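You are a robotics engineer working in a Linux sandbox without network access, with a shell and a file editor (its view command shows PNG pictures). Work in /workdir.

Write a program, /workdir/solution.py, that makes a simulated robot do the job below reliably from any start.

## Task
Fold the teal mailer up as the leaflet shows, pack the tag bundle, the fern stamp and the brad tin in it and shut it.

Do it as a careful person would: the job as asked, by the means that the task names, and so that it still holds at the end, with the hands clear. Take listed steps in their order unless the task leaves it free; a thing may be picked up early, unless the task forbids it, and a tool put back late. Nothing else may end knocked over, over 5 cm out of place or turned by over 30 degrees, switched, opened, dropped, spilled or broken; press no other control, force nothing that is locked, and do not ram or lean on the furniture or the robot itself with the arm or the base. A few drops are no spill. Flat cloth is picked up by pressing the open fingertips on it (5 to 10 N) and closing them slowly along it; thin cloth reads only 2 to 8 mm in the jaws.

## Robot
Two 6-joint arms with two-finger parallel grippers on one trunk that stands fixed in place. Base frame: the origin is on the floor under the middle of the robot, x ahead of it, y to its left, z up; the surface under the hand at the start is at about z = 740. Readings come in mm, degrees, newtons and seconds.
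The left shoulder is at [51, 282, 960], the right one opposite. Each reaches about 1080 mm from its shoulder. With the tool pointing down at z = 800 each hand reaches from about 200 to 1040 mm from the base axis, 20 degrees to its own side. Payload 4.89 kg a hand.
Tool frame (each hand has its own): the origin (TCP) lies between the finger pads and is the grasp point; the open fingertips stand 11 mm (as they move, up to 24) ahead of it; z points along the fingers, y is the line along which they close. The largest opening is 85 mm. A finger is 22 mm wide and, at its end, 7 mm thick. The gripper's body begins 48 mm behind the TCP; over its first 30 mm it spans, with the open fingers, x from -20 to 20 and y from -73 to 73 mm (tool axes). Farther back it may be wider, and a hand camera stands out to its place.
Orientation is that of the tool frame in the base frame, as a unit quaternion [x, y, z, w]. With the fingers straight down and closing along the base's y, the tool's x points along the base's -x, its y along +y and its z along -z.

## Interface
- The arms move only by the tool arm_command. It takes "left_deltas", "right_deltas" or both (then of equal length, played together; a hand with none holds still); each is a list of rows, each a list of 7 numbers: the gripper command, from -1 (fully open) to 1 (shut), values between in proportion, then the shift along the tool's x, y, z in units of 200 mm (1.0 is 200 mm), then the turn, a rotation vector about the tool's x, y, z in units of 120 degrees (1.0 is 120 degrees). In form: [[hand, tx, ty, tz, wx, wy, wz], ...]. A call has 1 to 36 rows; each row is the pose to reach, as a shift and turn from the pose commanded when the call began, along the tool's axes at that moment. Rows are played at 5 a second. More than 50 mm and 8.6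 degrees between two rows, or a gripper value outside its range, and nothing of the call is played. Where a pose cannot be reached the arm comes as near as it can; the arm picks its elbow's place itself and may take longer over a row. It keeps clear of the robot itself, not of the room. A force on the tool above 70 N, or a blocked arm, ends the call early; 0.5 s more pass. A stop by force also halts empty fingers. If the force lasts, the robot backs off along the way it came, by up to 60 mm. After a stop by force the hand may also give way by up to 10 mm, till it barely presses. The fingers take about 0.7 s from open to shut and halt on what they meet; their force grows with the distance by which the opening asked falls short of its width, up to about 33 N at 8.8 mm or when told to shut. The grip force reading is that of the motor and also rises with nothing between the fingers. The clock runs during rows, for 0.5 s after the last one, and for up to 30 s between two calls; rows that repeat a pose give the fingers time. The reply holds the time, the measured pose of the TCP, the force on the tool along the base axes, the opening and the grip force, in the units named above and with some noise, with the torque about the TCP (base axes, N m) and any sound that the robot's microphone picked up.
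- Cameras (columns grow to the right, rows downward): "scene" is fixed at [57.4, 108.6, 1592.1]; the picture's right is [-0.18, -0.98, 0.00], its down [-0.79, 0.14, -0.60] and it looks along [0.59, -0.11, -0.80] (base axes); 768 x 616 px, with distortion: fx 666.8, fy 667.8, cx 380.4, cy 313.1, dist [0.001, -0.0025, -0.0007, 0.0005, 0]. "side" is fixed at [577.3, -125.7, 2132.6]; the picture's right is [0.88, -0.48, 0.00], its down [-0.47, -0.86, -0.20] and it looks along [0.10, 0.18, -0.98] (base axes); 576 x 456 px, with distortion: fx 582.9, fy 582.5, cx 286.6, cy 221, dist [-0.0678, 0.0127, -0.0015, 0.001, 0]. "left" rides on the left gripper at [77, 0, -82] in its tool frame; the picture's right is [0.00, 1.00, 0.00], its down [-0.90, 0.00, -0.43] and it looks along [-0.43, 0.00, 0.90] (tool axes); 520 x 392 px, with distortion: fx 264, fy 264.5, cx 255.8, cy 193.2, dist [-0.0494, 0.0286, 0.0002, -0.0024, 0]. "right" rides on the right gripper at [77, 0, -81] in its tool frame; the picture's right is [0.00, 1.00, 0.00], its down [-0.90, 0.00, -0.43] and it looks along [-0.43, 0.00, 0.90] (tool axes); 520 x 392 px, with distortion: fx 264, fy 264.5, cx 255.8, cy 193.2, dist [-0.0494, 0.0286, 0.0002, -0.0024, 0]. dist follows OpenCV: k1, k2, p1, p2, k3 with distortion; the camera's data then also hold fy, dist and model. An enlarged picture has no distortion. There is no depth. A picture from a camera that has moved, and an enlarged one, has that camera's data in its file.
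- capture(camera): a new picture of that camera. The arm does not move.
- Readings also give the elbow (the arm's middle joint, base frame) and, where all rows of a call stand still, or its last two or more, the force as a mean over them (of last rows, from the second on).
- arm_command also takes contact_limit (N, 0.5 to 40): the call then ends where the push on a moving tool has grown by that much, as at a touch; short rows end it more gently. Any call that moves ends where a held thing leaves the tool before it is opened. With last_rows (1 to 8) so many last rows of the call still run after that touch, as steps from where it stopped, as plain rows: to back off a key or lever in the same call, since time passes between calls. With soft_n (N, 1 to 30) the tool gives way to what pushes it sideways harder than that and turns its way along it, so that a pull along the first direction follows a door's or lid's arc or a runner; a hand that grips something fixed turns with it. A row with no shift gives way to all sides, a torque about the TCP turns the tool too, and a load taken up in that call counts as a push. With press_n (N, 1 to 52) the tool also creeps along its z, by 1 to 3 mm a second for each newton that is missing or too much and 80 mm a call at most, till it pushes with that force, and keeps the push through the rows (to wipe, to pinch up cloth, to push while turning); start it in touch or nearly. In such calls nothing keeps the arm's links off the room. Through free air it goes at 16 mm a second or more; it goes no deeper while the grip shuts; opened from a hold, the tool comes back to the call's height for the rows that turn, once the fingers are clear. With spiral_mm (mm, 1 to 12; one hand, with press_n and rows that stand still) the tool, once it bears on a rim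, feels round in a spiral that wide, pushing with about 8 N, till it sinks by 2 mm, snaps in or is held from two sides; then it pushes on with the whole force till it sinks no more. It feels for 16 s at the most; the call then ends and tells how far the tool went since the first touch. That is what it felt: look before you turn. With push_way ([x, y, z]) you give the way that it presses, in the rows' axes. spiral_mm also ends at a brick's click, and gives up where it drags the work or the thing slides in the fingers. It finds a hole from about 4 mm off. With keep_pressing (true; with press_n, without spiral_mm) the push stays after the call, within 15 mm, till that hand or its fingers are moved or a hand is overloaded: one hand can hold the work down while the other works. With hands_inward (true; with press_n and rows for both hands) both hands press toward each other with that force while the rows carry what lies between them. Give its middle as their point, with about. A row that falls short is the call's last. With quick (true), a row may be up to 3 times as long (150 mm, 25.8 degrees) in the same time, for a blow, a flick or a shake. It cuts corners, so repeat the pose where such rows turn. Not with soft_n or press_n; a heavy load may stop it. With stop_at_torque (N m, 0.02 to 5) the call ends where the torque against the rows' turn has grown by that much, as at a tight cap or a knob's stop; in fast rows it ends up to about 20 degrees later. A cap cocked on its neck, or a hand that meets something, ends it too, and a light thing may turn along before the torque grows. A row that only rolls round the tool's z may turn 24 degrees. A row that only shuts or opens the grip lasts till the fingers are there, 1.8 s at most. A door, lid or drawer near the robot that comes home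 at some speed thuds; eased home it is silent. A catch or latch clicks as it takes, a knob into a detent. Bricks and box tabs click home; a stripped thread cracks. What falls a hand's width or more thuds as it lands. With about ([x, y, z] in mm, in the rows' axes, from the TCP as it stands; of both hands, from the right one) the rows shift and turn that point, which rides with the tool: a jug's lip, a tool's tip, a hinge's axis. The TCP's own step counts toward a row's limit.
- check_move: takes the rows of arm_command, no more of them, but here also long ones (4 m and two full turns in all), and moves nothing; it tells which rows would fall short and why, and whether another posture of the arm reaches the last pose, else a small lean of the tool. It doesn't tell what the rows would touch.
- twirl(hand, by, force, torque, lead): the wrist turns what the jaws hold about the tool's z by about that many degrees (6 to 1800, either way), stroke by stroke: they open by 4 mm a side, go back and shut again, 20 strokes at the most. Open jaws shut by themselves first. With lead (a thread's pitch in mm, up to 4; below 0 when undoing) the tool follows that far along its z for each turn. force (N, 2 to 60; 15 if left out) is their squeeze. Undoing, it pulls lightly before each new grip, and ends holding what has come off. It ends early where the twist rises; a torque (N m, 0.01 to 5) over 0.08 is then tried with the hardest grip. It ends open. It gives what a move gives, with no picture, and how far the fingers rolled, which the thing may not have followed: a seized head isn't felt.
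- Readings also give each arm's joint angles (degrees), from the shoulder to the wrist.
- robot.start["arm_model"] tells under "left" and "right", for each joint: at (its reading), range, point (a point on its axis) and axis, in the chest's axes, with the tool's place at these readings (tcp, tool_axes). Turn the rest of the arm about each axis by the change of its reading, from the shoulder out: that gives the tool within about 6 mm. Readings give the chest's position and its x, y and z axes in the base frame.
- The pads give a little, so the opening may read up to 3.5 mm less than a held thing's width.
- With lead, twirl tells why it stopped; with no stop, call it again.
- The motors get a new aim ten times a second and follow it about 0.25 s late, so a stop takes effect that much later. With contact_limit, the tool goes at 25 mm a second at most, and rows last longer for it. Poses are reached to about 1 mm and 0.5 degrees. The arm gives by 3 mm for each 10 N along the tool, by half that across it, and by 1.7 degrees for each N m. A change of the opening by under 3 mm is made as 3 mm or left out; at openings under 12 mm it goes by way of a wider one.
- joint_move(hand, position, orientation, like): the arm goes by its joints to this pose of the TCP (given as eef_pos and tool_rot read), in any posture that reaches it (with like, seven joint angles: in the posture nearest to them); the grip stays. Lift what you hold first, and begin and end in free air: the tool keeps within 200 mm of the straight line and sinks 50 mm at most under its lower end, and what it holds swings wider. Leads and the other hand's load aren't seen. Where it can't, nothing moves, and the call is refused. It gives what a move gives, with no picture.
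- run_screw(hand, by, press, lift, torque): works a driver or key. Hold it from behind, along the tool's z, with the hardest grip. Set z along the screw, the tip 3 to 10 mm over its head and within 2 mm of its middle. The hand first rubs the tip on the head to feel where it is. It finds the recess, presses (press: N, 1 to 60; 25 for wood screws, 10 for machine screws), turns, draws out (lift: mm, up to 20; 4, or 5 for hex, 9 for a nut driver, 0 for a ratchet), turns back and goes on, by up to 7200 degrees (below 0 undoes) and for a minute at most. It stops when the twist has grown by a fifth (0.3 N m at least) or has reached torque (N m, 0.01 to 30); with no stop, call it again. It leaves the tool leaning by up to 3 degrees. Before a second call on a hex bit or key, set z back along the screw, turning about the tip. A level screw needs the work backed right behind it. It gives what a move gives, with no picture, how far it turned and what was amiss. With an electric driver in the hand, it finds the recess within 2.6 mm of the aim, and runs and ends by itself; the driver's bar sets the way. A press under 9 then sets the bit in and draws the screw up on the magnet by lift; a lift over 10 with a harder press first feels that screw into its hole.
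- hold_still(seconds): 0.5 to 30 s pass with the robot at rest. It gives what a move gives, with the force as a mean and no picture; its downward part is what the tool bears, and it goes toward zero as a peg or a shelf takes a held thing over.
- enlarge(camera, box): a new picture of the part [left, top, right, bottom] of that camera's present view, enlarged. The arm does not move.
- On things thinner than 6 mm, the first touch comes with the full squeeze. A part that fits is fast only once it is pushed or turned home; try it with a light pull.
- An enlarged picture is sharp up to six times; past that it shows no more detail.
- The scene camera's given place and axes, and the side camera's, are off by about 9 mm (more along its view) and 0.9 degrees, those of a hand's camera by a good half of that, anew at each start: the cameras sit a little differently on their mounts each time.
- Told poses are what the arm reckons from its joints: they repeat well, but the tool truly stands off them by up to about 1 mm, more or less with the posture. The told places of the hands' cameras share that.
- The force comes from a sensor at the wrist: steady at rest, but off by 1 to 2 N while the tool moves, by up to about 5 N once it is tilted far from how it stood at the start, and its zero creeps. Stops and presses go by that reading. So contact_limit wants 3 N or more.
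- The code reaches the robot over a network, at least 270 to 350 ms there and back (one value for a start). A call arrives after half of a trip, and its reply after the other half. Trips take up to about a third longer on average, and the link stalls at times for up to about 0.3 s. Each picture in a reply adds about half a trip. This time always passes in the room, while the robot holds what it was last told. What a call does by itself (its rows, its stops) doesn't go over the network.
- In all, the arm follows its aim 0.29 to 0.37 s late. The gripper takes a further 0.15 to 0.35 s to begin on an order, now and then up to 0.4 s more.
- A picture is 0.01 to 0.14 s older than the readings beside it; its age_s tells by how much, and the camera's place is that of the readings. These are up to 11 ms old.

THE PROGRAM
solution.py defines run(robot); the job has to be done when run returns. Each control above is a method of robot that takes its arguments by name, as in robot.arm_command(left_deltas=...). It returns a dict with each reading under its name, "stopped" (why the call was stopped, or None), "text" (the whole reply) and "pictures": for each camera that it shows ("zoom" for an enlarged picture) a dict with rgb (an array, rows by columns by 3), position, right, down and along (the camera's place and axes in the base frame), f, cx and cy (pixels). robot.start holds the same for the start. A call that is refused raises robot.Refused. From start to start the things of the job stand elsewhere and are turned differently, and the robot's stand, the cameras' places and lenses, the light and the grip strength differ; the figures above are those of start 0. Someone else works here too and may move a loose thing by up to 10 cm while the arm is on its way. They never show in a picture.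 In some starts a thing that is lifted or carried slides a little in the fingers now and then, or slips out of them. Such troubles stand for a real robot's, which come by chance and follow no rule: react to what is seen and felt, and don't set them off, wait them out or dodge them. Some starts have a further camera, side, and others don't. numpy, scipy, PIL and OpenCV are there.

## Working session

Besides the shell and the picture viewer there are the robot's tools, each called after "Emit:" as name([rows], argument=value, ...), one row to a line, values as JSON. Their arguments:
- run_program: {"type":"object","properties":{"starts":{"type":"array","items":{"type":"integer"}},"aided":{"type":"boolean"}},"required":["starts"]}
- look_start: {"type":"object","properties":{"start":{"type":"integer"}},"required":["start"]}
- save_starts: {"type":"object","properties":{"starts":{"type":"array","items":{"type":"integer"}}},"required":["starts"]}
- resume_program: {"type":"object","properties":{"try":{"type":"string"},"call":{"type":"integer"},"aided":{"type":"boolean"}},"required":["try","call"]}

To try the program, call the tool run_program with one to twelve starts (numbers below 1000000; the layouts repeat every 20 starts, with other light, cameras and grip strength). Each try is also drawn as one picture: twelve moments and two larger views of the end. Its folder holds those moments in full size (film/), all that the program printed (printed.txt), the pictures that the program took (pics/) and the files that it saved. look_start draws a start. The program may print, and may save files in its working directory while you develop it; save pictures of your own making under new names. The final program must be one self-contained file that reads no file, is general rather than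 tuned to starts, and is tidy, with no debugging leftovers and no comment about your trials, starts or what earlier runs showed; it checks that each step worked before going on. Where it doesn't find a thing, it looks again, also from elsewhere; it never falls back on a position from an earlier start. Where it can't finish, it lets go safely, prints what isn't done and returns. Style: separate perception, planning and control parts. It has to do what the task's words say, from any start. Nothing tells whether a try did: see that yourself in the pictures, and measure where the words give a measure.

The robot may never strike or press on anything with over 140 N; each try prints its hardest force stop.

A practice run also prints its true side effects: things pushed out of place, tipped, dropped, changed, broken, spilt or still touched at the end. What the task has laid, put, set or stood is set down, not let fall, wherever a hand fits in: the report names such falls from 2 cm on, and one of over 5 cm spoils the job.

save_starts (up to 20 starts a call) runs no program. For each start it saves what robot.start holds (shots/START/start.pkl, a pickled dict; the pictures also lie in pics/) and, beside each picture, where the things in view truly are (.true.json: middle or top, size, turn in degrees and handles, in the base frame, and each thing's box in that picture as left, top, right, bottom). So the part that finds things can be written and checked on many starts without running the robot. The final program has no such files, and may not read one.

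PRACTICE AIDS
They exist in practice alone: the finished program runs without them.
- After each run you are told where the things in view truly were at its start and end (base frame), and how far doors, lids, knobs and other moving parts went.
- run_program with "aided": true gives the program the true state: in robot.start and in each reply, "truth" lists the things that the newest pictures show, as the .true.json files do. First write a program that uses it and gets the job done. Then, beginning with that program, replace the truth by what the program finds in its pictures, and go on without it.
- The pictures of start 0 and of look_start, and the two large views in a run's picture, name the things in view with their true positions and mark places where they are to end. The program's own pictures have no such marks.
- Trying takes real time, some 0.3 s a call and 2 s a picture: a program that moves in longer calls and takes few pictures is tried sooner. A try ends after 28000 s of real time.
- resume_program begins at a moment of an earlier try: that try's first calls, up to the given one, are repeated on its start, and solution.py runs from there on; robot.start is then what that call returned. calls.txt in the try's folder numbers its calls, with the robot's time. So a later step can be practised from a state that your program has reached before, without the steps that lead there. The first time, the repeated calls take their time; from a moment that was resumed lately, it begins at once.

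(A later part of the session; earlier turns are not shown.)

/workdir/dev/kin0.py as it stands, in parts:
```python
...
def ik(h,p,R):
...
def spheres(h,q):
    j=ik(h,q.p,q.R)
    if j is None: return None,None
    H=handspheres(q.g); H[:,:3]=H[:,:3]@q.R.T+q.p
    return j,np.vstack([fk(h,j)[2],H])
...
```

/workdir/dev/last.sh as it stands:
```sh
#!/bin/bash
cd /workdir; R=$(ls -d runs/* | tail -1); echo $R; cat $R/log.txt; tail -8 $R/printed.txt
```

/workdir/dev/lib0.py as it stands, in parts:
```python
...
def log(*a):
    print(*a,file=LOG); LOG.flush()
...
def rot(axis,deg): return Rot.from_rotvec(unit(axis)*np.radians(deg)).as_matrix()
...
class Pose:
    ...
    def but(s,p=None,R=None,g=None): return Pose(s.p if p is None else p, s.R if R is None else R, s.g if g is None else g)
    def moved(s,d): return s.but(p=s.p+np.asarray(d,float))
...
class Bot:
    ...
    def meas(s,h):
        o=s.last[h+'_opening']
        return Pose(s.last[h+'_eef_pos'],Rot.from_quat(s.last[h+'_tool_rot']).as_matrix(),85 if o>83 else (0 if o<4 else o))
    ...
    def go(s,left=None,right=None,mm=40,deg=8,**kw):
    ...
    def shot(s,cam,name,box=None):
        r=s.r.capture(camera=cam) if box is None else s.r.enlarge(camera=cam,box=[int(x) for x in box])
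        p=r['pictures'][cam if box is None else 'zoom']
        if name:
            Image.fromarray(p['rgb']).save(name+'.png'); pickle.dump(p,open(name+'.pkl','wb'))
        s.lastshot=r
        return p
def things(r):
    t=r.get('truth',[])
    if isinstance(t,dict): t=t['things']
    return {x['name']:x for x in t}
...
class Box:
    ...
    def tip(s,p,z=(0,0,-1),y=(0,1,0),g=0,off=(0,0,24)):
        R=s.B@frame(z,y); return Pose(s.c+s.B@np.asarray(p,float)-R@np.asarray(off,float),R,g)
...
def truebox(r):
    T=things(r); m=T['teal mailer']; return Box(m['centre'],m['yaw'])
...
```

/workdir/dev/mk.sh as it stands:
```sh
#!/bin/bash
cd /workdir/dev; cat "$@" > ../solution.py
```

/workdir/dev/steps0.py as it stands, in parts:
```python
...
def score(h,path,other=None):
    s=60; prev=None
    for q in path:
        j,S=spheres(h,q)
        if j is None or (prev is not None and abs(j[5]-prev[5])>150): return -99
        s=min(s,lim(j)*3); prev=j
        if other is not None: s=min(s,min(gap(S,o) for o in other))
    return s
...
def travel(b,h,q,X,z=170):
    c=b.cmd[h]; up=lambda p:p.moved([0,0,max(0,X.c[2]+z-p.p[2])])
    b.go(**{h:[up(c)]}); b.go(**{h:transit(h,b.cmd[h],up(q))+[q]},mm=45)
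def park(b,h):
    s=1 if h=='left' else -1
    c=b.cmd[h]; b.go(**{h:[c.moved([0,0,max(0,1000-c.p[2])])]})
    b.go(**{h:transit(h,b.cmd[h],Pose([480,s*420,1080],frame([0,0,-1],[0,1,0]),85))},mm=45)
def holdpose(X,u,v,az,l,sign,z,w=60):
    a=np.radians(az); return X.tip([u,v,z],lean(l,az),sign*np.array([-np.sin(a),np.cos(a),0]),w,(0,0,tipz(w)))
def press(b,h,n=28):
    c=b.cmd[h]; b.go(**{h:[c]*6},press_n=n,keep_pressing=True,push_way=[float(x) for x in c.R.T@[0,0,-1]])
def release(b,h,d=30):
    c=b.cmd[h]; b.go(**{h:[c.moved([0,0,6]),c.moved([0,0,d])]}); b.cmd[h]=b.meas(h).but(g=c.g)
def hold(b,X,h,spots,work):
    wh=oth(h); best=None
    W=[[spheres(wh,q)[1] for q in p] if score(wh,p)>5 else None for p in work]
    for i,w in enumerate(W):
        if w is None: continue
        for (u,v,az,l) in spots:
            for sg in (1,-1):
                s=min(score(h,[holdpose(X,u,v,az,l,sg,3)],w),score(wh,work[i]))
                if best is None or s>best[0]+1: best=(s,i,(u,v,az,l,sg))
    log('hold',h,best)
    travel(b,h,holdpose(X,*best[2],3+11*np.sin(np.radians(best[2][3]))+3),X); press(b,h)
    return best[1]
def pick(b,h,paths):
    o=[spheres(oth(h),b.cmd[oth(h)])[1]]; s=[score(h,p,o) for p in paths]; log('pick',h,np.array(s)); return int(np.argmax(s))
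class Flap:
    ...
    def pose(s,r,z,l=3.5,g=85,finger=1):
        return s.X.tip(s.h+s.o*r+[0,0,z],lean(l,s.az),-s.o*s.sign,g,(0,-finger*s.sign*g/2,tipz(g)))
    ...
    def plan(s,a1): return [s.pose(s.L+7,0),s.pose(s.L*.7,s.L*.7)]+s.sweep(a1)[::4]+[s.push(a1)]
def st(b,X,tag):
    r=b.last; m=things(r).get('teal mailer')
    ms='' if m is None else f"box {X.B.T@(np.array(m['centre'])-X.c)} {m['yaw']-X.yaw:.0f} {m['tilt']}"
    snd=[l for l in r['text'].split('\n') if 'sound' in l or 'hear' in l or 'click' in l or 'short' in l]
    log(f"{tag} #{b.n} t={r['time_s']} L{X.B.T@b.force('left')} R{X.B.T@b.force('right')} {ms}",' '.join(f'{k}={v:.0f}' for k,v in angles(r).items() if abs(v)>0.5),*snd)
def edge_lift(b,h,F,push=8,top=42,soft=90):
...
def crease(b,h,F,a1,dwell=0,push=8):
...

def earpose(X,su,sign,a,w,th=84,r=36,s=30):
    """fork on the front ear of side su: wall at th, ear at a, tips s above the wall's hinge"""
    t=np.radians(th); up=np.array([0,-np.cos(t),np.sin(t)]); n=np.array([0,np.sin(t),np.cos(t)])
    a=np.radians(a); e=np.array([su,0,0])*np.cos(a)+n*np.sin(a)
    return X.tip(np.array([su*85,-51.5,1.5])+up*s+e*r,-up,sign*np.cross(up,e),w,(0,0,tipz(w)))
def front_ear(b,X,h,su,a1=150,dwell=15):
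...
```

```bash
cd /workdir; cat >> dev/steps0.py <<'EOF'
def backpose(X,su,th,gam,al,out,w,back=0):
    """pinch on the standing back ear: wall at th, hand axis gam from the wall's normal, tips at (al,out) on the ear"""
    t=np.radians(th); g=np.radians(gam); a=np.array([0,np.cos(t),np.sin(t)]); n=np.array([0,-np.sin(t),np.cos(t)])
    d=np.cos(g)*n+np.sin(g)*a
    return X.tip(np.array([su*85,51.5,1.5])+a*al+n*out+d*back,-d,(1,0,0)*np.array([-1,1,1])*-1*BACKY,w,(0,0,24))
BACKY=-1
def back_up(b,X,h,su):
    P=lambda th,w,back=0:backpose(X,su,th,40,25,14,w,back)
    log('cam dir',X.B.T@P(0,0).R[:,0]); pick(b,h,[[P(t,0) for t in (0,35,70)]])
    travel(b,h,P(0,35,60),X); b.go(**{h:[P(0,35)]}); b.go(**{h:[P(0,0)]*4}); st(b,X,f'pinch {b.last[h+"_opening"]}')
    b.go(**{h:[P(t,0) for t in range(0,71,5)]}); st(b,X,' up')
    b.go(**{h:[P(t,0) for t in range(70,33,-6)]}); b.go(**{h:[P(34,35)]*4}); st(b,X,' free')
    Q=lambda th,w,back=0:backpose(X,su,th,72,3,27,w,back)
    pick(b,h,[[Q(t,0) for t in (34,60,87)]])
    b.go(**{h:[P(34,35,15),Q(34,35,15),Q(34,35)]}); b.go(**{h:[Q(34,0)]*4}); st(b,X,f'pinch {b.last[h+"_opening"]}')
    b.go(**{h:[Q(t,0) for t in np.linspace(34,87,12)]}); st(b,X,' up')
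    press(b,h,20); st(b,X,' pressed')
class Side(Flap):
    def __init__(s,X,su,v,sign): Flap.__init__(s,X,(su*158.6,v),(su,0),68.8,sign); s.su=su
    def point(s,t1,be,ds,nn=1.5):
        """point ds along the inner wall on its outer face, in (r,z) from the flap's hinge mark"""
        e=lambda a:np.array([np.cos(np.radians(a)),np.sin(np.radians(a))])
        return np.array([-70.4,1.5])+67*e(t1)+6.9*e(t1+be/2)+ds*e(t1+be)+nn*e(t1+be-90)
    def raise_(s,t1,l=25,d=14):
        be=.5*t1
        p=s.point(t1,be,65.3)-d*np.array([np.sin(np.radians(l)),np.cos(np.radians(l))]) if t1+be<90-l else s.point(t1,be,65.3-d)
        return s.pose(p[0],max(p[1],4.5),l,30)
def side_up(b,h,F,top=80):
    X=F.X; travel(b,h,F.pose(F.L+7,10),X); b.shot(h,None); b.n+=1
    for i in range(3):
        if edge_lift(b,h,F,4.5,42,12): break
    st(b,X,' rest')
    t0=6
    for t in (20,40,60,top):
        b.go(**{h:[F.raise_(x) for x in np.linspace(t0,t,6)]}); t0=t; st(b,X,f' raise {t}')
    b.go(**{h:[F.raise_(x) for x in np.linspace(top,25,9)]}); st(b,X,' free')
EOF
cat > dev/e14.py <<'EOF'
def run(robot):
    b=Bot(robot,{'right':30,'left':60}); X=truebox(robot.start); b.n=55
    release(b,'left'); park(b,'left'); 
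    X=truebox(b.last)
    Fs=[Flap(X,(-85,80),(-1,0),47,s) for s in (1,-1)]
    i=hold(b,X,'right',[(u,v,az,l) for u in (50,30,10) for v in (0,20,60) for az in (-30,0,30) for l in (25,35)],[f.plan(168) for f in Fs])
    crease(b,'left',Fs[i],168)
    front_ear(b,X,'left',-1)
    release(b,'right'); b.shot('scene','a'); b.n+=1
    X=truebox(b.last)
    hold(b,X,'right',[(u,v,az,l) for u in (50,30) for v in (0,-10) for az in (-90,-60,-30) for l in (15,25)],[[backpose(X,-1,t,40,25,14,0) for t in (0,35,70)]+[backpose(X,-1,87,72,3,27,0)]])
    back_up(b,X,'left',-1)
    release(b,'right'); st(b,X,'anchor only'); b.shot('scene','b'); b.n+=1
    Fs=[Side(X,1,-25,s) for s in (1,-1)]
    for f in Fs: log(X.B.T@f.pose(0,0).R[:,0])
    side_up(b,'right',Fs[0] if (X.B.T@Fs[0].pose(0,0).R[:,0])[1]<0 else Fs[1])
    b.shot('scene','c'); b.shot('side','d')
EOF
sed -i 's/th=84,r=36/th=88,r=36/' dev/steps0.py
dev/mk.sh lib0.py kin0.py steps0.py e14.py; tail -3 runs/021_start0/calls.txt
cat > tmp/t.py <<'EOF'
import os; os.chdir('/workdir/tmp')
for f in ('lib0','kin0','steps0'): exec(open(f'/workdir/dev/{f}.py').read())
X=Box([530,234],-49)
for t in (0,35,70): q=backpose(X,-1,t,40,25,14,0); print(X.B.T@q.R[:,0],ik('left',q.p,q.R))
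for t in (34,87): q=backpose(X,-1,t,72,3,27,0); print(X.B.T@q.R[:,0],ik('left',q.p,q.R))
for s in (1,-1):
  F=Side(X,1,-25,s)
  for q in (F.pose(70,0),F.raise_(80)): print(X.B.T@q.R[:,0],ik('right',q.p,q.R))
  F=Side(X,-1,-25,s)
  for q in (F.pose(70,0),F.raise_(10),F.raise_(80)): print(X.B.T@q.R[:,0],ik('left',q.p,q.R))
EOF
python3 tmp/t.py
```

```text
53 165.7 s arm_command
54 166.1 s capture
55 166.8 s capture
[ 0.  -0.8  0.6] [-16.7  34.8 102.6 100.   74.7  19.1]
[-0.  -1.   0.1] [ -8.4  19.4 125.7 140.8  87.3  32.5]
[ 0.  -0.9 -0.5] [  7.1  25.2 140.9 187.2 111.8  44. ]
[-0.  -0.8  0.6] [-14.8  29.9 109.  104.   74.2  21.2]
[-0.  -1.  -0.3] [  2.5  22.1 138.7 171.7 100.3  42.5]
[-0. -1.  0.] [ 29.6  51.   75.1 125.4  86.6 -11.4]
[-0. -1.  0.] [ 31.8  42.8  71.  109.5  65.3 -10.2]
[ 0.  1. -0.] [ -15.6   13.6  152.6  167.7   86.8 -154.5]
[ 0.  1. -0.] [-41.6   1.5 164.5 165.7  65.  179.3]
[ 0.  1. -0.] [ -10.8   -4.1  144.2  153.3   68.6 -147.3]
[0. 1. 0.] [ 29.6  51.   75.1 125.4  86.6 168.6]
[0. 1. 0.] [ 31.8  42.8  71.  109.5  65.3 169.8]
[-0. -1.  0.] [-15.6  13.6 152.6 167.7  86.8  25.5]
[-0. -1.  0.] [-41.6   1.5 164.5 165.7  65.   -0.7]
[-0. -1.  0.] [-10.8  -4.1 144.2 153.3  68.6  32.7]
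```

Emit:
resume_program(try="021_start0", call=55, aided=true)

```text
start 0: the program ran to its end; ended at 337 s after 72 calls; force stops 0; side effects: swap box left back ear is still touched; picture: runs/022_start0/film.png
truly, at the start (base frame, mm): teal mailer middle [528.0, 232.0, 741.0], turned -49.0 degrees; tag bundle middle [777.0, -167.0, 748.0], turned -110.0 degrees; teal mailer inside top [531.0, 234.0, 743.0], turned -49.0 degrees; fern stamp middle [681.0, -19.0, 748.0], turned -99.0 degrees; brad tin middle [754.0, -53.0, 748.0], turned -142.0 degrees; teal mailer back wall middle [592.0, 287.0, 741.0], turned to -0.0 degrees (shut 90.0, open 0.0); teal mailer right back ear middle [661.0, 205.0, 741.0], turned to 0.0 degrees (shut 90.0, open 0.0); teal mailer left back ear middle [521.0, 368.0, 741.0], turned to 0.0 degrees (shut 90.0, open 0.0); teal mailer front wall middle [464.0, 177.0, 741.0], turned to 0.0 degrees (shut 90.0, open 0.0); teal mailer right outer wall middle [607.0, 139.0, 741.0], turned to -0.0 degrees (shut 90.0, open 0.0); teal mailer left outer wall middle [448.0, 324.0, 741.0], turned to -0.0 degrees (shut 90.0, open 0.0); teal mailer lid middle [656.0, 342.0, 741.0], turned to -0.0 degrees (shut 90.0, open 0.0); teal mailer right front ear middle [534.0, 96.0, 741.0], turned to -0.0 degrees (shut 90.0, open 0.0); teal mailer right wall top middle [631.0, 111.0, 741.0], turned to -0.0 degrees (shut 90.0, open 0.0); teal mailer left front ear middle [394.0, 259.0, 741.0], turned to -0.0 degrees (shut 90.0, open 0.0); teal mailer right lid wing middle [721.0, 264.0, 741.0], turned to 0.0 degrees (shut 90.0, open 0.0)
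truly, at the end (base frame, mm): teal mailer middle [531.0, 233.0, 742.0], turned -48.0 degrees; tag bundle middle [777.0, -167.0, 748.0], turned -110.0 degrees; teal mailer inside top [534.0, 235.0, 743.0], turned -48.0 degrees; fern stamp middle [681.0, -19.0, 748.0], turned -99.0 degrees; brad tin middle [754.0, -53.0, 748.0], turned -142.0 degrees; teal mailer left back ear middle [512.0, 330.0, 781.0], turned to 89.6 degrees (shut 90.0, open 0.0); teal mailer right inner wall middle [645.0, 105.0, 808.0], turned to 5.7 degrees (shut 90.0, open 0.0); teal mailer left outer wall middle [449.0, 323.0, 742.0], turned to 0.7 degrees (shut 90.0, open 0.0); teal mailer right wall top middle [628.0, 124.0, 782.0], turned to 7.3 degrees (shut 90.0, open 0.0); teal mailer left wall top middle [425.0, 351.0, 742.0], turned to -0.0 degrees (shut 90.0, open 0.0); teal mailer left front ear middle [411.0, 269.0, 771.0], turned to -1.3 degrees (shut 90.0, open 0.0); teal mailer back wall middle [583.0, 280.0, 769.0], turned to 54.8 degrees (shut 90.0, open 0.0); teal mailer right outer wall middle [608.0, 146.0, 761.0], turned to 34.5 degrees (shut 90.0, open 0.0); teal mailer left inner wall middle [401.0, 377.0, 743.0], turned to -0.0 degrees (shut 90.0, open 0.0); teal mailer left lid wing middle [551.0, 387.0, 837.0], turned to 1.3 degrees (shut 90.0, open 0.0); teal mailer front wall middle [482.0, 189.0, 772.0], turned to 66.4 degrees (shut 90.0, open 0.0)
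truly, parts that move: teal mailer back wall turns from 90 (shut) to 0 (open) degrees: -0 at the start, -0.7 to 54.9 on the way, 54.8 at the end; teal mailer right back ear turns from 90 (shut) to 0 (open) degrees: 0 at the start, 0 to 166.4 on the way, 87.4 at the end; teal mailer left back ear turns from 90 (shut) to 0 (open) degrees: 0 at the start, 0 to 170.1 on the way, 89.6 at the end; teal mailer front wall turns from 90 (shut) to 0 (open) degrees: 0 at the start, 0 to 85.4 on the way, 66.4 at the end; teal mailer right outer wall turns from 90 (shut) to 0 (open) degrees: -0 at the start, -0 to 84.5 on the way, 34.5 at the end; teal mailer left outer wall turns from 90 (shut) to 0 (open) degrees: -0 at the start, -0 to 0.8 on the way, 0.7 at the end; teal mailer lid turns from 90 (shut) to 0 (open) degrees: -0 at the start, -0 to 0.1 on the way, 0.1 at the end; teal mailer right front ear turns from 90 (shut) to 0 (open) degrees: -0 at the start, -1 to 143.6 on the way, 85.3 at the end
```

```bash
cd /workdir; dev/last.sh
```

```text
runs/022_start0
STOP stopped in row 2 (left hand): the held thing left the tool; the commanded pose is now the measured one
hold right (60, 1, (50, 0, -30, 25, -1))
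zt=-0.2 in45.0[4.7 1.2] in43.7[9.1 1.8] 4:43.7[7.9 0.2] 9:43.6[7.8 0.2] 16:43.5[7.1 0.7] 24:43.2[8.  1.7] 33:43.2[8.2 2.9] 42:43.4[7.6 3.9]
lifted #73 t=204.9 L[-7.5  2.5  3.6] R[ 0.2 -2.5 26.5] box [ 0.1 -1.4  1. ] 0 0 F=68 eRF=85 eLB=40 eRB=88
 rest #74 t=206.7 L[ 0.6  0.1 -0.4] R[ 0.9 -3.7 27. ] box [ 0.1 -1.4  1. ] 0 0 F=68 eRF=85 eLB=15 eRB=88
 over #75 t=214.9 L[-0.4 -0.2  0.4] R[-0.5 -2.5 26.6] box [ 0.8 -0.7  1. ] 0 0 F=68 eRF=85 eLB=170 eRB=88
 free #76 t=218.7 L[-0.4  0.2 -0.8] R[-0.1 -2.1 26.8] box [ 0.8 -0.7  1. ] 0 0 F=68 eRF=85 eLB=92 eRB=88
pick left [ 32.7 -99. ]
fork 6.8 #80 t=229.6 L[-0.6 -0.  -0.3] R[-0.4 -2.4 27.9] box [ 0.8 -0.7  1. ] 0 0 F=65 eLF=-2 eRF=85 eRB=88
 ear 30 6.8 #81 t=231.6 L[-0.3 -0.5 -0.2] R[-1.7 -3.4 28.2] box [ 0.8 -0.7  1. ] 0 0 F=66 eLF=-2 eRF=85 eLB=92 eRB=88
 ear 60 6.8 #82 t=233.6 L[-0.4 -0.2  0.1] R[-1.1 -2.5 27.8] box [ 0.8 -0.7  1. ] 0 0 F=66 eLF=-2 eRF=85 eLB=92 eRB=88
 ear 90 6.8 #83 t=235.6 L[-0.  -0.5  0.3] R[-0.4 -2.  27.9] box [ 0.8 -0.7  1. ] 0 0 F=66 eLF=-2 eRF=85 eLB=92 eRB=88
 ear 120 6.8 #84 t=237.5 L[-0.3  0.1  0.2] R[-0.2 -2.4 28. ] box [ 0.8 -0.7  1. ] 0 0 F=66 eLF=-2 eRF=85 eLB=92 eRB=88
 ear 135 6.8 #85 t=239.5 L[-0.2  0.1 -0.4] R[-0.5 -2.7 28.1] box [ 0.8 -0.7  1. ] 0 0 F=66 eLF=-2 eRF=85 eLB=92 eRB=88
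 ear 150 6.8 #86 t=241.5 L[ 0.1  0.3 -0.4] R[-0.2 -2.9 28.4] box [ 0.8 -0.7  1. ] 0 0 F=66 eLF=-2 eRF=85 eLB=92 eRB=88
 dwelt #87 t=257.3 L[ 0.   0.  -0.5] R[-0.8 -2.4 28. ] box [1.4 0.1 1. ] 0 0 F=66 eLF=-2 eRF=85 eLB=92 eRB=88
 ear free #89 t=262.2 L[-0.2 -0.2  0.1] R[ 0.1 -2.  27.4] box [1.4 0.1 1. ] 0 0 F=66 eLF=-2 eRF=85 eLB=92 eRB=88
STOP stopped in row 2 (right hand): the held thing left the tool; the commanded pose is now the measured one
hold right (np.float64(53.776860743776865), 0, (50, -10, -30, 25, -1))
cam dir [ 0.  -0.8  0.6]
pick left [55.3]
STOP stopped in row 11 (left hand): the arm was blocked (forearm on something outside); the commanded pose is now the measured one
STOP stopped in row 2 (left hand): the arm was blocked (forearm on something outside); the commanded pose is now the measured one
STOP stopped in row 2 (left hand): the arm was blocked; the commanded pose is now the measured one
pinch 0.0 #98 t=278.7 L[-0.4 -0.7  0.1] R[-0.5  0.7  0.2] box [ 0.1 -1.4  1. ] -1 0 F=61 eLF=-1 eRF=85 eLB=92 eRB=88
STOP stopped in row 4 (left hand): the arm was blocked; the commanded pose is now the measured one
 up #99 t=280.7 L[-0.5 -0.6  0.2] R[ 0.1 -1.8  3.2] box [ 1.  -3.5  1. ] -1 0 F=63 eRF=85 eLB=92 eRB=88
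 free #101 t=288.0 L[-0.3 -0.8  0. ] R[-0.3  0.6  0.1] box [ 0.4 -5.6  2. ] -1 0 F=65 eRF=85 eLB=92 eRB=88 oL=1 wL=1
pick left [60]
pinch 2.8 #103 t=293.3 L[-0.1 -1.2  0.6] R[-0.4  0.9  0.4] box [-1.7 -6.5  2. ] -1 0 F=66 eLF=-1 eRF=85 eLB=90 eRB=88 wL=1
 up #104 t=296.7 L[-1.6  0.7  6.5] R[-0.3 -1.2  0.1] box [1.3 1.5 1. ] 3 0 F=55 B=53 eLF=-1 eRF=85 eLB=88 eRB=87
 pressed #105 t=298.8 L[-3.3 -3.  18.9] R[ 0.3 -0.5  0.6] box [1.3 1.5 1. ] 3 0 F=55 B=53 eLF=-1 eRF=85 eLB=88 eRB=87
anchor only #106 t=300.2 L[-3.3 -3.2 19.1] R[-0.6  0.5 -0.2] box [1.3 1.5 2. ] 3 0 F=66 B=54 eLF=-1 eRF=85 eLB=89 eRB=87
[-0. -1.  0.]
[0. 1. 0.]
zt=-0.8 in67.7[7.1 0.1] 4:67.7[ 5.6 -0.4] 9:68.0[ 5.1 -0.3] 16:68.2[4.6 0.3] 24:68.2[5.8 1.3] 33:68.2[5.5 1.2] 42:68.2[4.1 1.3]
lifted #119 t=322.0 L[-2.3 -0.4 20.3] R[ 3.9 -2.2  1.5] box [1.3 1.5 1. ] 2 0 B=54 eLF=-1 eRF=85 eLB=89 eRB=87 tR=23 iR=20
 rest #120 t=323.8 L[-3.3 -1.1 21.3] R[0.3 0.1 0.2] box [1.3 1.5 2. ] 2 0 F=66 B=54 eLF=-1 eLB=89 tR=6 iR=4 wL=1
 raise 20 #121 t=325.9 L[-2.2 -0.5 20.2] R[ 1.4 -0.5  0.2] box [0.7 0.8 2. ] 1 0 F=66 B=54 eLF=-1 eLB=89 oR=11 tR=16 iR=12 wL=1
 raise 40 #122 t=328.1 L[-1.9 -0.3 20. ] R[ 1.7 -0.6  0.3] box [0.7 0.8 2. ] 1 0 B=54 eLF=-1 eRF=85 eLB=89 oL=1 oR=33 tR=19 iR=15 wL=1
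 raise 60 #123 t=330.3 L[-1.8 -0.3 20.1] R[ 1.1 -0.6  0.8] box [0.7 0.8 2. ] 1 0 B=54 eLF=-1 eRF=85 eLB=89 oL=1 oR=59 tR=19 iR=15 wL=1
 raise 80 #124 t=332.5 L[ 0.  -1.1 18. ] R[ 1.  -0.4  0.8] box [0.7 0.8 2. ] 1 0 B=54 eLF=-1 eRF=87 eLB=89 oL=1 oR=84 tR=17 iR=14 wL=1
 free #125 t=335.2 L[-1.5 -1.2 18.9] R[ 0.1 -0.1  0.3] box [0.7 0.8 2. ] 1 0 F=66 B=55 eLF=-1 eLB=90 oL=1 oR=34 tR=7 iR=6 wL=1
```

View /workdir/runs/022_start0/film.png

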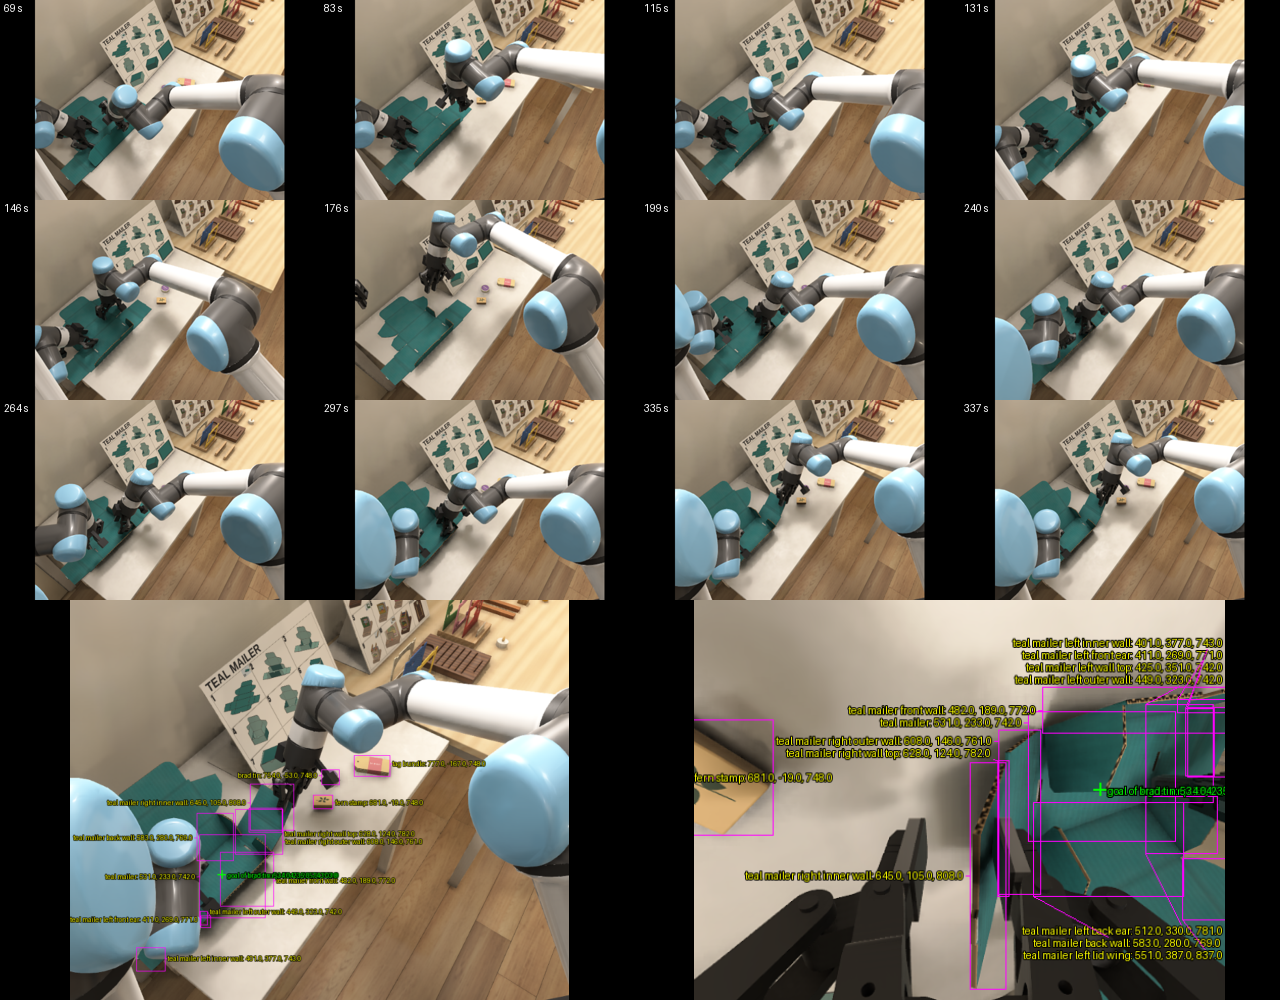

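```bash
cd /workdir; ls runs/022_start0 runs/022_start0/film; python3 -c "
from PIL import Image
ims=[Image.open(f'shots/{n}/pics/000_side.png').resize((432,342)) for n in range(20)]
for k in range(2):
    S=Image.new('RGB',(432*4,342*3))
    for i,im in enumerate(ims[k*10:k*10+10]): S.paste(im,((i%4)*432,(i//4)*342))
    S.save(f'tmp/sides{k}.png')
"
```

```text
runs/022_start0:
a.pkl
a.png
b.pkl
b.png
c.pkl
c.png
calls.txt
d.pkl
d.png
film
film.png
log.txt
pics
printed.txt
solution.py

runs/022_start0/film:
00_69s.png
01_83s.png
02_115s.png
03_131s.png
04_146s.png
05_176s.png
06_199s.png
07_240s.png
08_264s.png
09_297s.png
10_335s.png
11_337s.png
```

View /workdir/tmp/sides0.png

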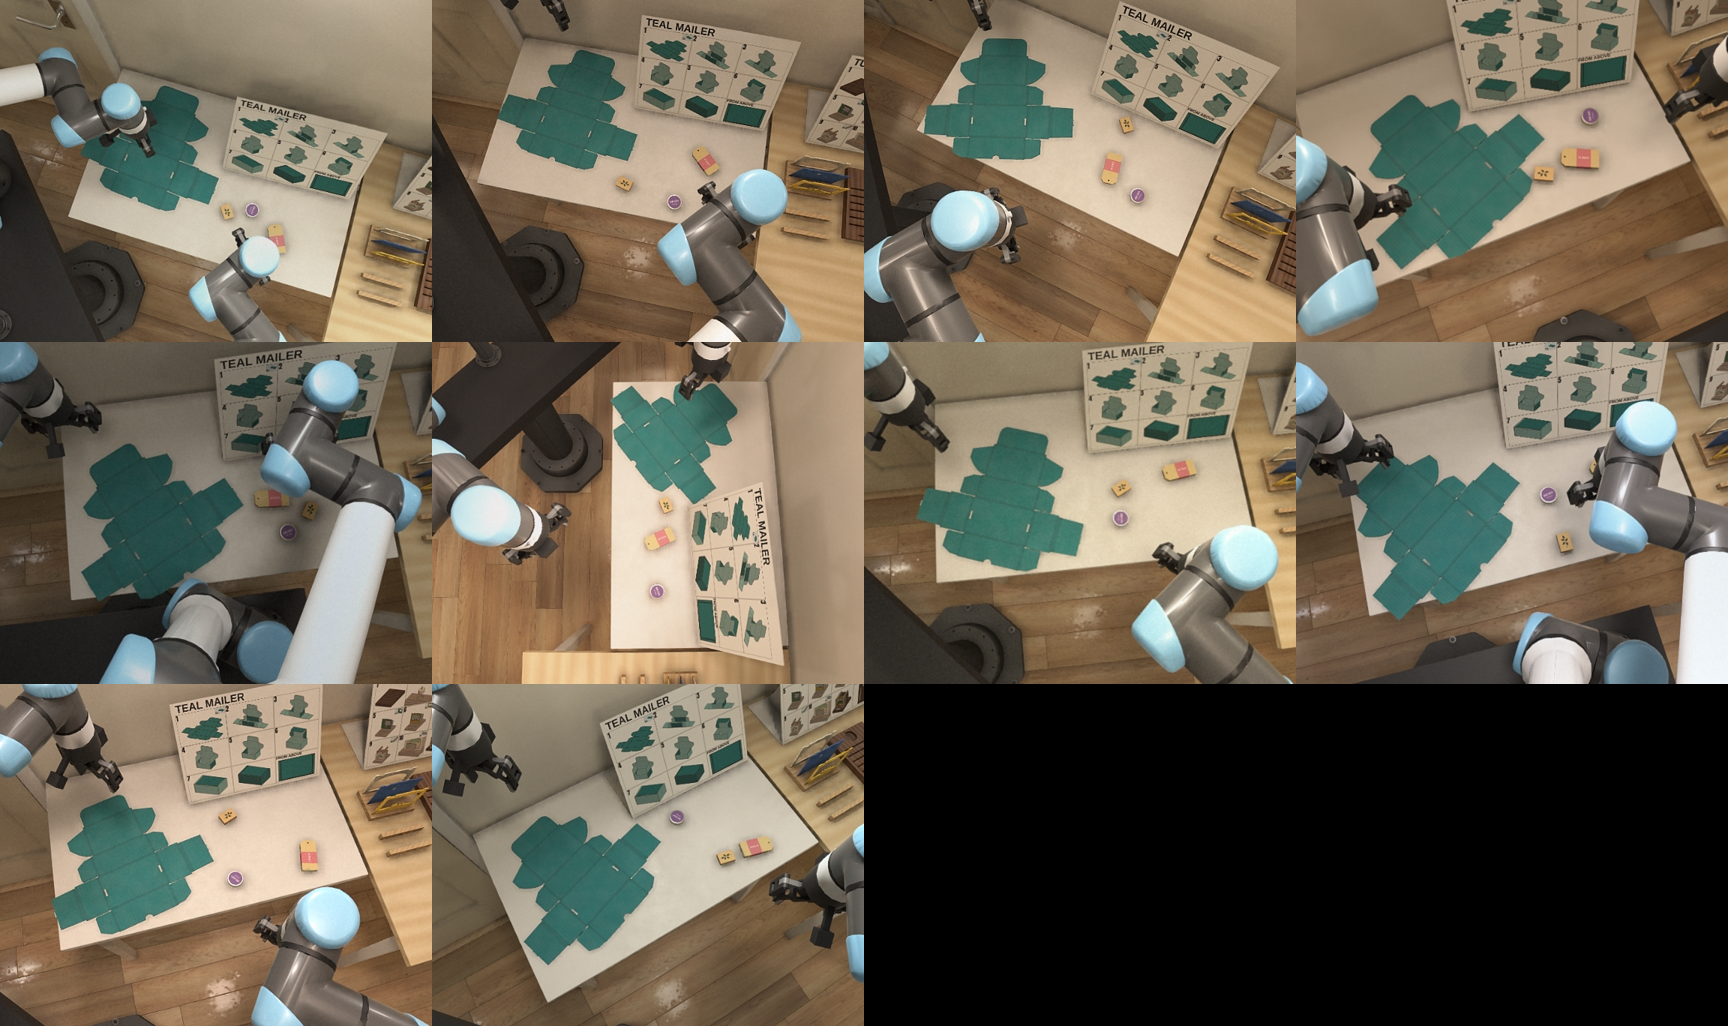

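View /workdir/tmp/sides1.png

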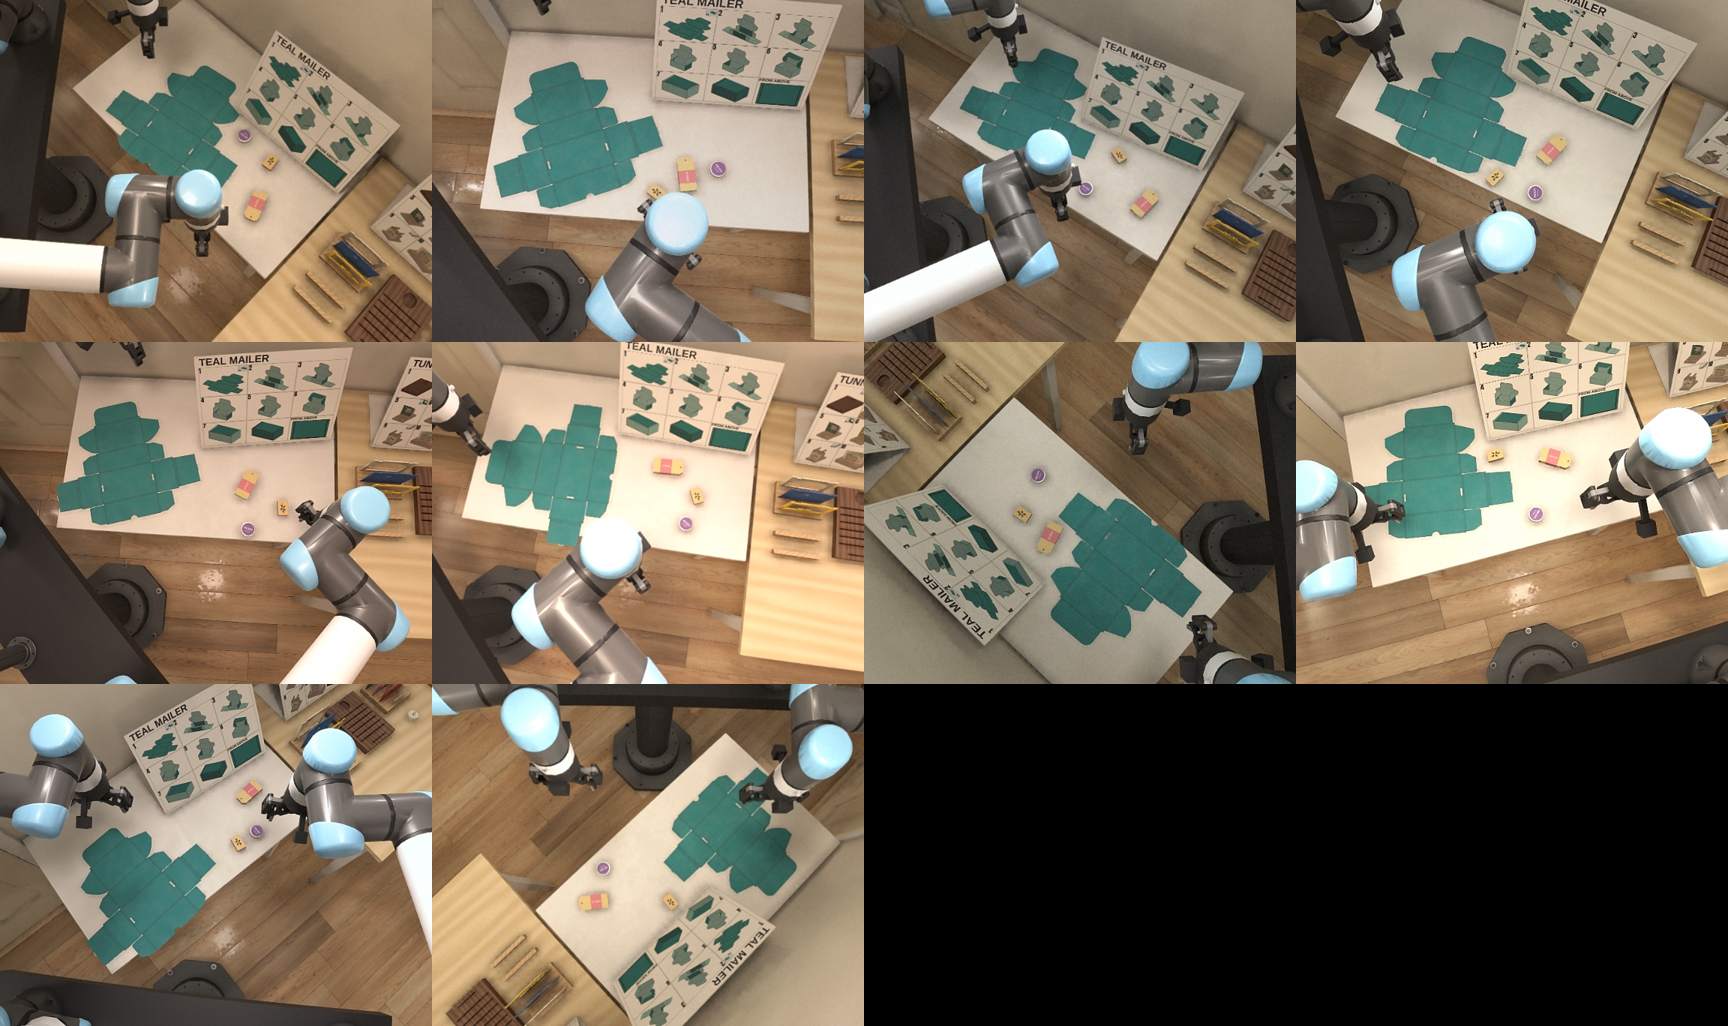

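```bash
cd /workdir; cat > dev/model0.py <<'EOF'
def _panels():
    P={'base':(None,None,None,[(-88.2,-51.5),(88.2,-51.5),(88.2,51.5),(-88.2,51.5)]),
       'F':('base',(0,-51.5),(0,-1),[(-85,-51.5),(-85,-118.4),(85,-118.4),(85,-51.5)]),
       'B':('base',(0,51.5),(0,1),[(85,51.5),(85,118.5),(-85,118.5),(-85,51.5)]),
       'lid':('B',(0,118.5),(0,1),[(77,118.5),(77,218.3),(-77,218.3),(-77,118.5)]),
       'tuck':('lid',(0,218.3),(0,1),[(71.5,218.3),(71.5,256),(65,271.5),(49.5,278),(-49.5,278),(-65,271.5),(-71.5,256),(-71.5,218.3)])}
    for n,s in (('L',-1),('R',1)):
        m=lambda pts,t=1:[(s*u,t*v) for u,v in pts]
        ear=[(85,55.2),(131.5,55.2),(131.5,101),(108,115.5),(85,116)]
        P['e'+n+'F']=('F',(s*85,-85),(s,0),m(ear,-1)); P['e'+n+'B']=('B',(s*85,85),(s,0),m(ear))
        P['w'+n]=('lid',(s*77,165),(s,0),m([(77,122),(85,122),(112,138),(134,164),(134,191),(77,211)]))
        P['o'+n]=('base',(s*88.2,0),(s,0),m([(88.2,-52.9),(155.2,-52.9),(155.2,52.9),(88.2,52.9)]))
        P['t'+n]=('o'+n,(s*155.2,0),(s,0),m([(155.2,-50),(162.1,-50),(162.1,50),(155.2,50)]))
        P['i'+n]=('t'+n,(s*162.1,0),(s,0),m([(162.1,-48.9),(227.4,-46),(227.4,46),(162.1,48.9)]))
    return P
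PANELS=_panels()
def frames(X,ang):
    T={}
    for n,(par,h,o,_) in PANELS.items():
        if par is None: T[n]=(X.B,X.c+[0,0,1.5]); continue
        R0,p0=T[par]; R=rot(np.cross([o[0],o[1],0],[0,0,1]),ang.get(n,0)); h=np.array([h[0],h[1],0.])
        T[n]=(R0@R,p0+R0@(h-R@h))
    return T
def cardgap(X,ang,S,skip=()):
    best=1e9
    for n,(R,p) in frames(X,ang).items():
        if n in skip or (abs(R[2,2]-1)<1e-4 and abs(p[2]-X.c[2])<3): continue
        poly=np.array(PANELS[n][3]); L=(S[:,:3]-p)@R
        d=np.maximum(0,np.maximum(poly.min(0)-L[:,:2],L[:,:2]-poly.max(0)))
        best=min(best,(np.sqrt((d*d).sum(1)+L[:,2]**2)-S[:,3]-1.5).min())
    return best
EOF
python3 - <<'EOF'
s=open('/workdir/dev/steps0.py').read()
s=s.replace("def hold(b,X,h,spots,work):","def hold(b,X,h,spots,work,states=()):")
s=s.replace("s=min(score(h,[holdpose(X,u,v,az,l,sg,3)],w),score(wh,work[i]))","q=holdpose(X,u,v,az,l,sg,3+11*np.sin(np.radians(l))); s=min(score(h,[q],w),score(wh,work[i]))\n                if s>0: s=min([s]+[20+3*cardgap(X,a,spheres(h,q)[1]) for a in states])")
s=s.replace("c=b.cmd[h]; b.go(**{h:[c.moved([0,0,6]),c.moved([0,0,d])]}); b.cmd[h]=b.meas(h).but(g=c.g)","c=b.cmd[h]\n    for i in range(2):\n        if not b.go(**{h:[c.moved([0,0,6]),c.moved([0,0,d])]})['stopped']: break\n    b.cmd[h]=b.meas(h).but(g=c.g)")
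s+='''
def spots(us,vs,azs,ls=(15,25,35)): return [(u,v,az,l) for u in us for v in vs for az in azs for l in ls]
def camfront(Fs): return [f for f in Fs if (f.X.B.T@f.pose(0,0).R[:,0])[1]<0][0]
def see(b,cam,name=None): b.shot(cam,name); b.n+=1
def finebox(b):
    """box pose from several truth entries"""
    see(b,'side'); T=things(b.last); A=[];B=[]
    ref={'teal mailer':(0,0),'teal mailer front wall':(0,-51.5),'teal mailer back wall':(0,51.5),'teal mailer left outer wall':(-88.2,0),'teal mailer right outer wall':(88.2,0)}
    for k,p in ref.items():
        if k in T: A.append(p); B.append(T[k].get('pivot',T[k]['centre'])[:2])
    ax=[np.degrees(np.arctan2(T[k]['axis'][1],T[k]['axis'][0]))+d for k,d in (('teal mailer back wall',0),('teal mailer front wall',180),('teal mailer left outer wall',-90),('teal mailer right outer wall',90)) if k in T]
    y0=T['teal mailer']['yaw'] if 'teal mailer' in T else ax[0]
    yaw=y0+np.mean([(a-y0+180)%360-180 for a in ax+[y0]])
    R=rot([0,0,1],yaw)[:2,:2]; c=(np.array(B)-np.array(A)@R.T).mean(0); log('box',c,round(yaw,2),len(A)); return Box(c,yaw)
'''
open('/workdir/dev/steps0.py','w').write(s)
EOF
cat > dev/e15.py <<'EOF'
def run(robot):
    b=Bot(robot); park(b,'left'); park(b,'right'); X=finebox(b)
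    Fs=[Flap(X,(45,-51.5),(0,-1),67,s) for s in (1,-1)]
    i=hold(b,X,'left',spots((-50,-40,-30),(36,),(90,110,130)),[f.plan(150) for f in Fs],[{'F':145}])
    crease(b,'right',Fs[i],150,25)
    front_ear(b,X,'right',1)
    release(b,'left'); X=finebox(b); A={'F':87,'eRF':85}
    Fs=[Flap(X,(85,80),(1,0),47,s) for s in (1,-1)]
    i=hold(b,X,'left',spots((-50,-30,-10),(30,45,60),(120,150,180)),[f.plan(168) for f in Fs],[A])
    crease(b,'right',Fs[i],168)
    release(b,'left'); park(b,'left'); X=finebox(b); A['eRB']=88
    Fs=[Flap(X,(-85,80),(-1,0),47,s) for s in (1,-1)]
    i=hold(b,X,'right',spots((30,10,-10),(10,30,45),(-30,0,30,60,90)),[f.plan(168) for f in Fs],[A])
    crease(b,'left',Fs[i],168)
    front_ear(b,X,'left',-1)
    release(b,'right'); X=finebox(b); A.update(eLB=88,eLF=85)
    hold(b,X,'right',spots((40,25,10),(0,-10,10),(-90,-60,-30,0),(0,10,20)),[[backpose(X,-1,t,40,25,14,0) for t in (0,35,70)]+[backpose(X,-1,87,72,3,27,0)]],[A,dict(A,B=88)])
    back_up(b,X,'left',-1)
    release(b,'right'); st(b,X,'anchor only'); X=finebox(b)
    side_up(b,'right',camfront([Side(X,1,-25,s) for s in (1,-1)]))
    b.shot('scene','c'); b.shot('side','d')
EOF
dev/mk.sh lib0.py kin0.py model0.py steps0.py e15.py
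```

```text
(no output)
```

Emit:
run_program(starts=[17], aided=true)

```text
start 17: the program crashed; ended at 282 s after 97 calls; force stops 0; side effects: none; picture: runs/023_start17/film.png
truly, at the start (base frame, mm): teal mailer middle [719.0, 170.0, 741.0], turned -99.0 degrees; tag bundle middle [731.0, -199.0, 748.0], turned 58.0 degrees; teal mailer inside top [723.0, 170.0, 743.0], turned -99.0 degrees; fern stamp middle [786.0, -31.0, 748.0], turned -88.0 degrees; brad tin middle [585.0, -98.0, 748.0], turned 134.0 degrees; teal mailer left front ear middle [653.0, 289.0, 741.0], turned to -0.0 degrees (shut 90.0, open 0.0); teal mailer front wall middle [635.0, 183.0, 741.0], turned to 0.0 degrees (shut 90.0, open 0.0); teal mailer left outer wall middle [737.0, 291.0, 741.0], turned to -0.0 degrees (shut 90.0, open 0.0); teal mailer left wall top middle [743.0, 327.0, 741.0], turned to -0.0 degrees (shut 90.0, open 0.0); teal mailer left inner wall middle [748.0, 363.0, 741.0], turned to -0.0 degrees (shut 90.0, open 0.0); teal mailer right front ear middle [620.0, 76.0, 741.0], turned to -0.0 degrees (shut 90.0, open 0.0); teal mailer left back ear middle [818.0, 264.0, 741.0], turned to 0.0 degrees (shut 90.0, open 0.0); teal mailer back wall middle [803.0, 157.0, 741.0], turned to -0.0 degrees (shut 90.0, open 0.0); teal mailer right outer wall middle [700.0, 50.0, 741.0], turned to -0.0 degrees (shut 90.0, open 0.0); teal mailer right wall top middle [695.0, 13.0, 741.0], turned to -0.0 degrees (shut 90.0, open 0.0); teal mailer right back ear middle [785.0, 51.0, 741.0], turned to 0.0 degrees (shut 90.0, open 0.0)
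truly, at the end (base frame, mm): teal mailer middle [722.0, 171.0, 742.0], turned -98.0 degrees; tag bundle middle [731.0, -199.0, 748.0], turned 58.0 degrees; teal mailer inside top [726.0, 170.0, 743.0], turned -98.0 degrees; fern stamp middle [786.0, -31.0, 748.0], turned -88.0 degrees; brad tin middle [585.0, -98.0, 748.0], turned 134.0 degrees; teal mailer right back ear middle [794.0, 76.0, 764.0], turned to 93.1 degrees (shut 90.0, open 0.0); teal mailer left front ear middle [702.0, 261.0, 776.0], turned to 86.7 degrees (shut 90.0, open 0.0); teal mailer right front ear middle [678.0, 90.0, 776.0], turned to 87.3 degrees (shut 90.0, open 0.0); teal mailer back wall middle [807.0, 159.0, 741.0], turned to 0.0 degrees (shut 90.0, open 0.0); teal mailer front wall middle [668.0, 179.0, 774.0], turned to 83.4 degrees (shut 90.0, open 0.0); teal mailer right outer wall middle [705.0, 50.0, 742.0], turned to 0.1 degrees (shut 90.0, open 0.0); teal mailer left outer wall middle [739.0, 292.0, 742.0], turned to 0.0 degrees (shut 90.0, open 0.0); teal mailer left back ear middle [817.0, 244.0, 764.0], turned to 88.5 degrees (shut 90.0, open 0.0); teal mailer right wall top middle [700.0, 14.0, 742.0], turned to -0.0 degrees (shut 90.0, open 0.0); teal mailer left wall top middle [744.0, 328.0, 742.0], turned to -0.0 degrees (shut 90.0, open 0.0); teal mailer lid middle [889.0, 148.0, 742.0], turned to 0.0 degrees (shut 90.0, open 0.0)
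truly, parts that move: teal mailer left front ear turns from 90 (shut) to 0 (open) degrees: -0 at the start, -19.6 to 145.2 on the way, 86.7 at the end; teal mailer front wall turns from 90 (shut) to 0 (open) degrees: 0 at the start, 0 to 143.5 on the way, 83.4 at the end; teal mailer left outer wall turns from 90 (shut) to 0 (open) degrees: -0 at the start, -0 to 0.1 on the way, 0 at the end; teal mailer left wall top turns from 90 (shut) to 0 (open) degrees: -0 at the start, -0 to -0 on the way, -0 at the end; teal mailer left inner wall turns from 90 (shut) to 0 (open) degrees: -0 at the start, -0 to -0 on the way, -0 at the end; teal mailer right front ear turns from 90 (shut) to 0 (open) degrees: -0 at the start, -19.6 to 146.7 on the way, 87.3 at the end; teal mailer left back ear turns from 90 (shut) to 0 (open) degrees: 0 at the start, 0 to 167.3 on the way, 88.5 at the end; teal mailer back wall turns from 90 (shut) to 0 (open) degrees: -0 at the start, -0 to 0.1 on the way, 0 at the end
Traceback (most recent call last):
  File "solution.py", line 339, in run
    hold(b,X,'right',spots((40,25,10),(0,-10,10),(-90,-60,-30,0),(0,10,20)),[[backpose(X,-1,t,40,25,14,0) for t in (0,35,70)]+[backpose(X,-1,87,72,3,27,0)]],[A,dict(A,B=88)])
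    ~~~~^^^^^^^^^^^^^^^^^^^^^^^^^^^^^^^^^^^^^^^^^^^^^^^^^^^^^^^^^^^^^^^^^^^^^^^^^^^^^^^^^^^^^^^^^^^^^^^^^^^^^^^^^^^^^^^^^^^^^^^^^^^^^^^^^^^^^^^^^^^^^^^^^^^^^^^^^^^^^^^^^^^^^^
  File "solution.py", line 200, in hold
    travel(b,h,holdpose(X,*best[2],3+11*np.sin(np.radians(best[2][3]))+3),X); press(b,h)
                           ~~~~^^^
TypeError: 'NoneType' object is not subscriptable
```

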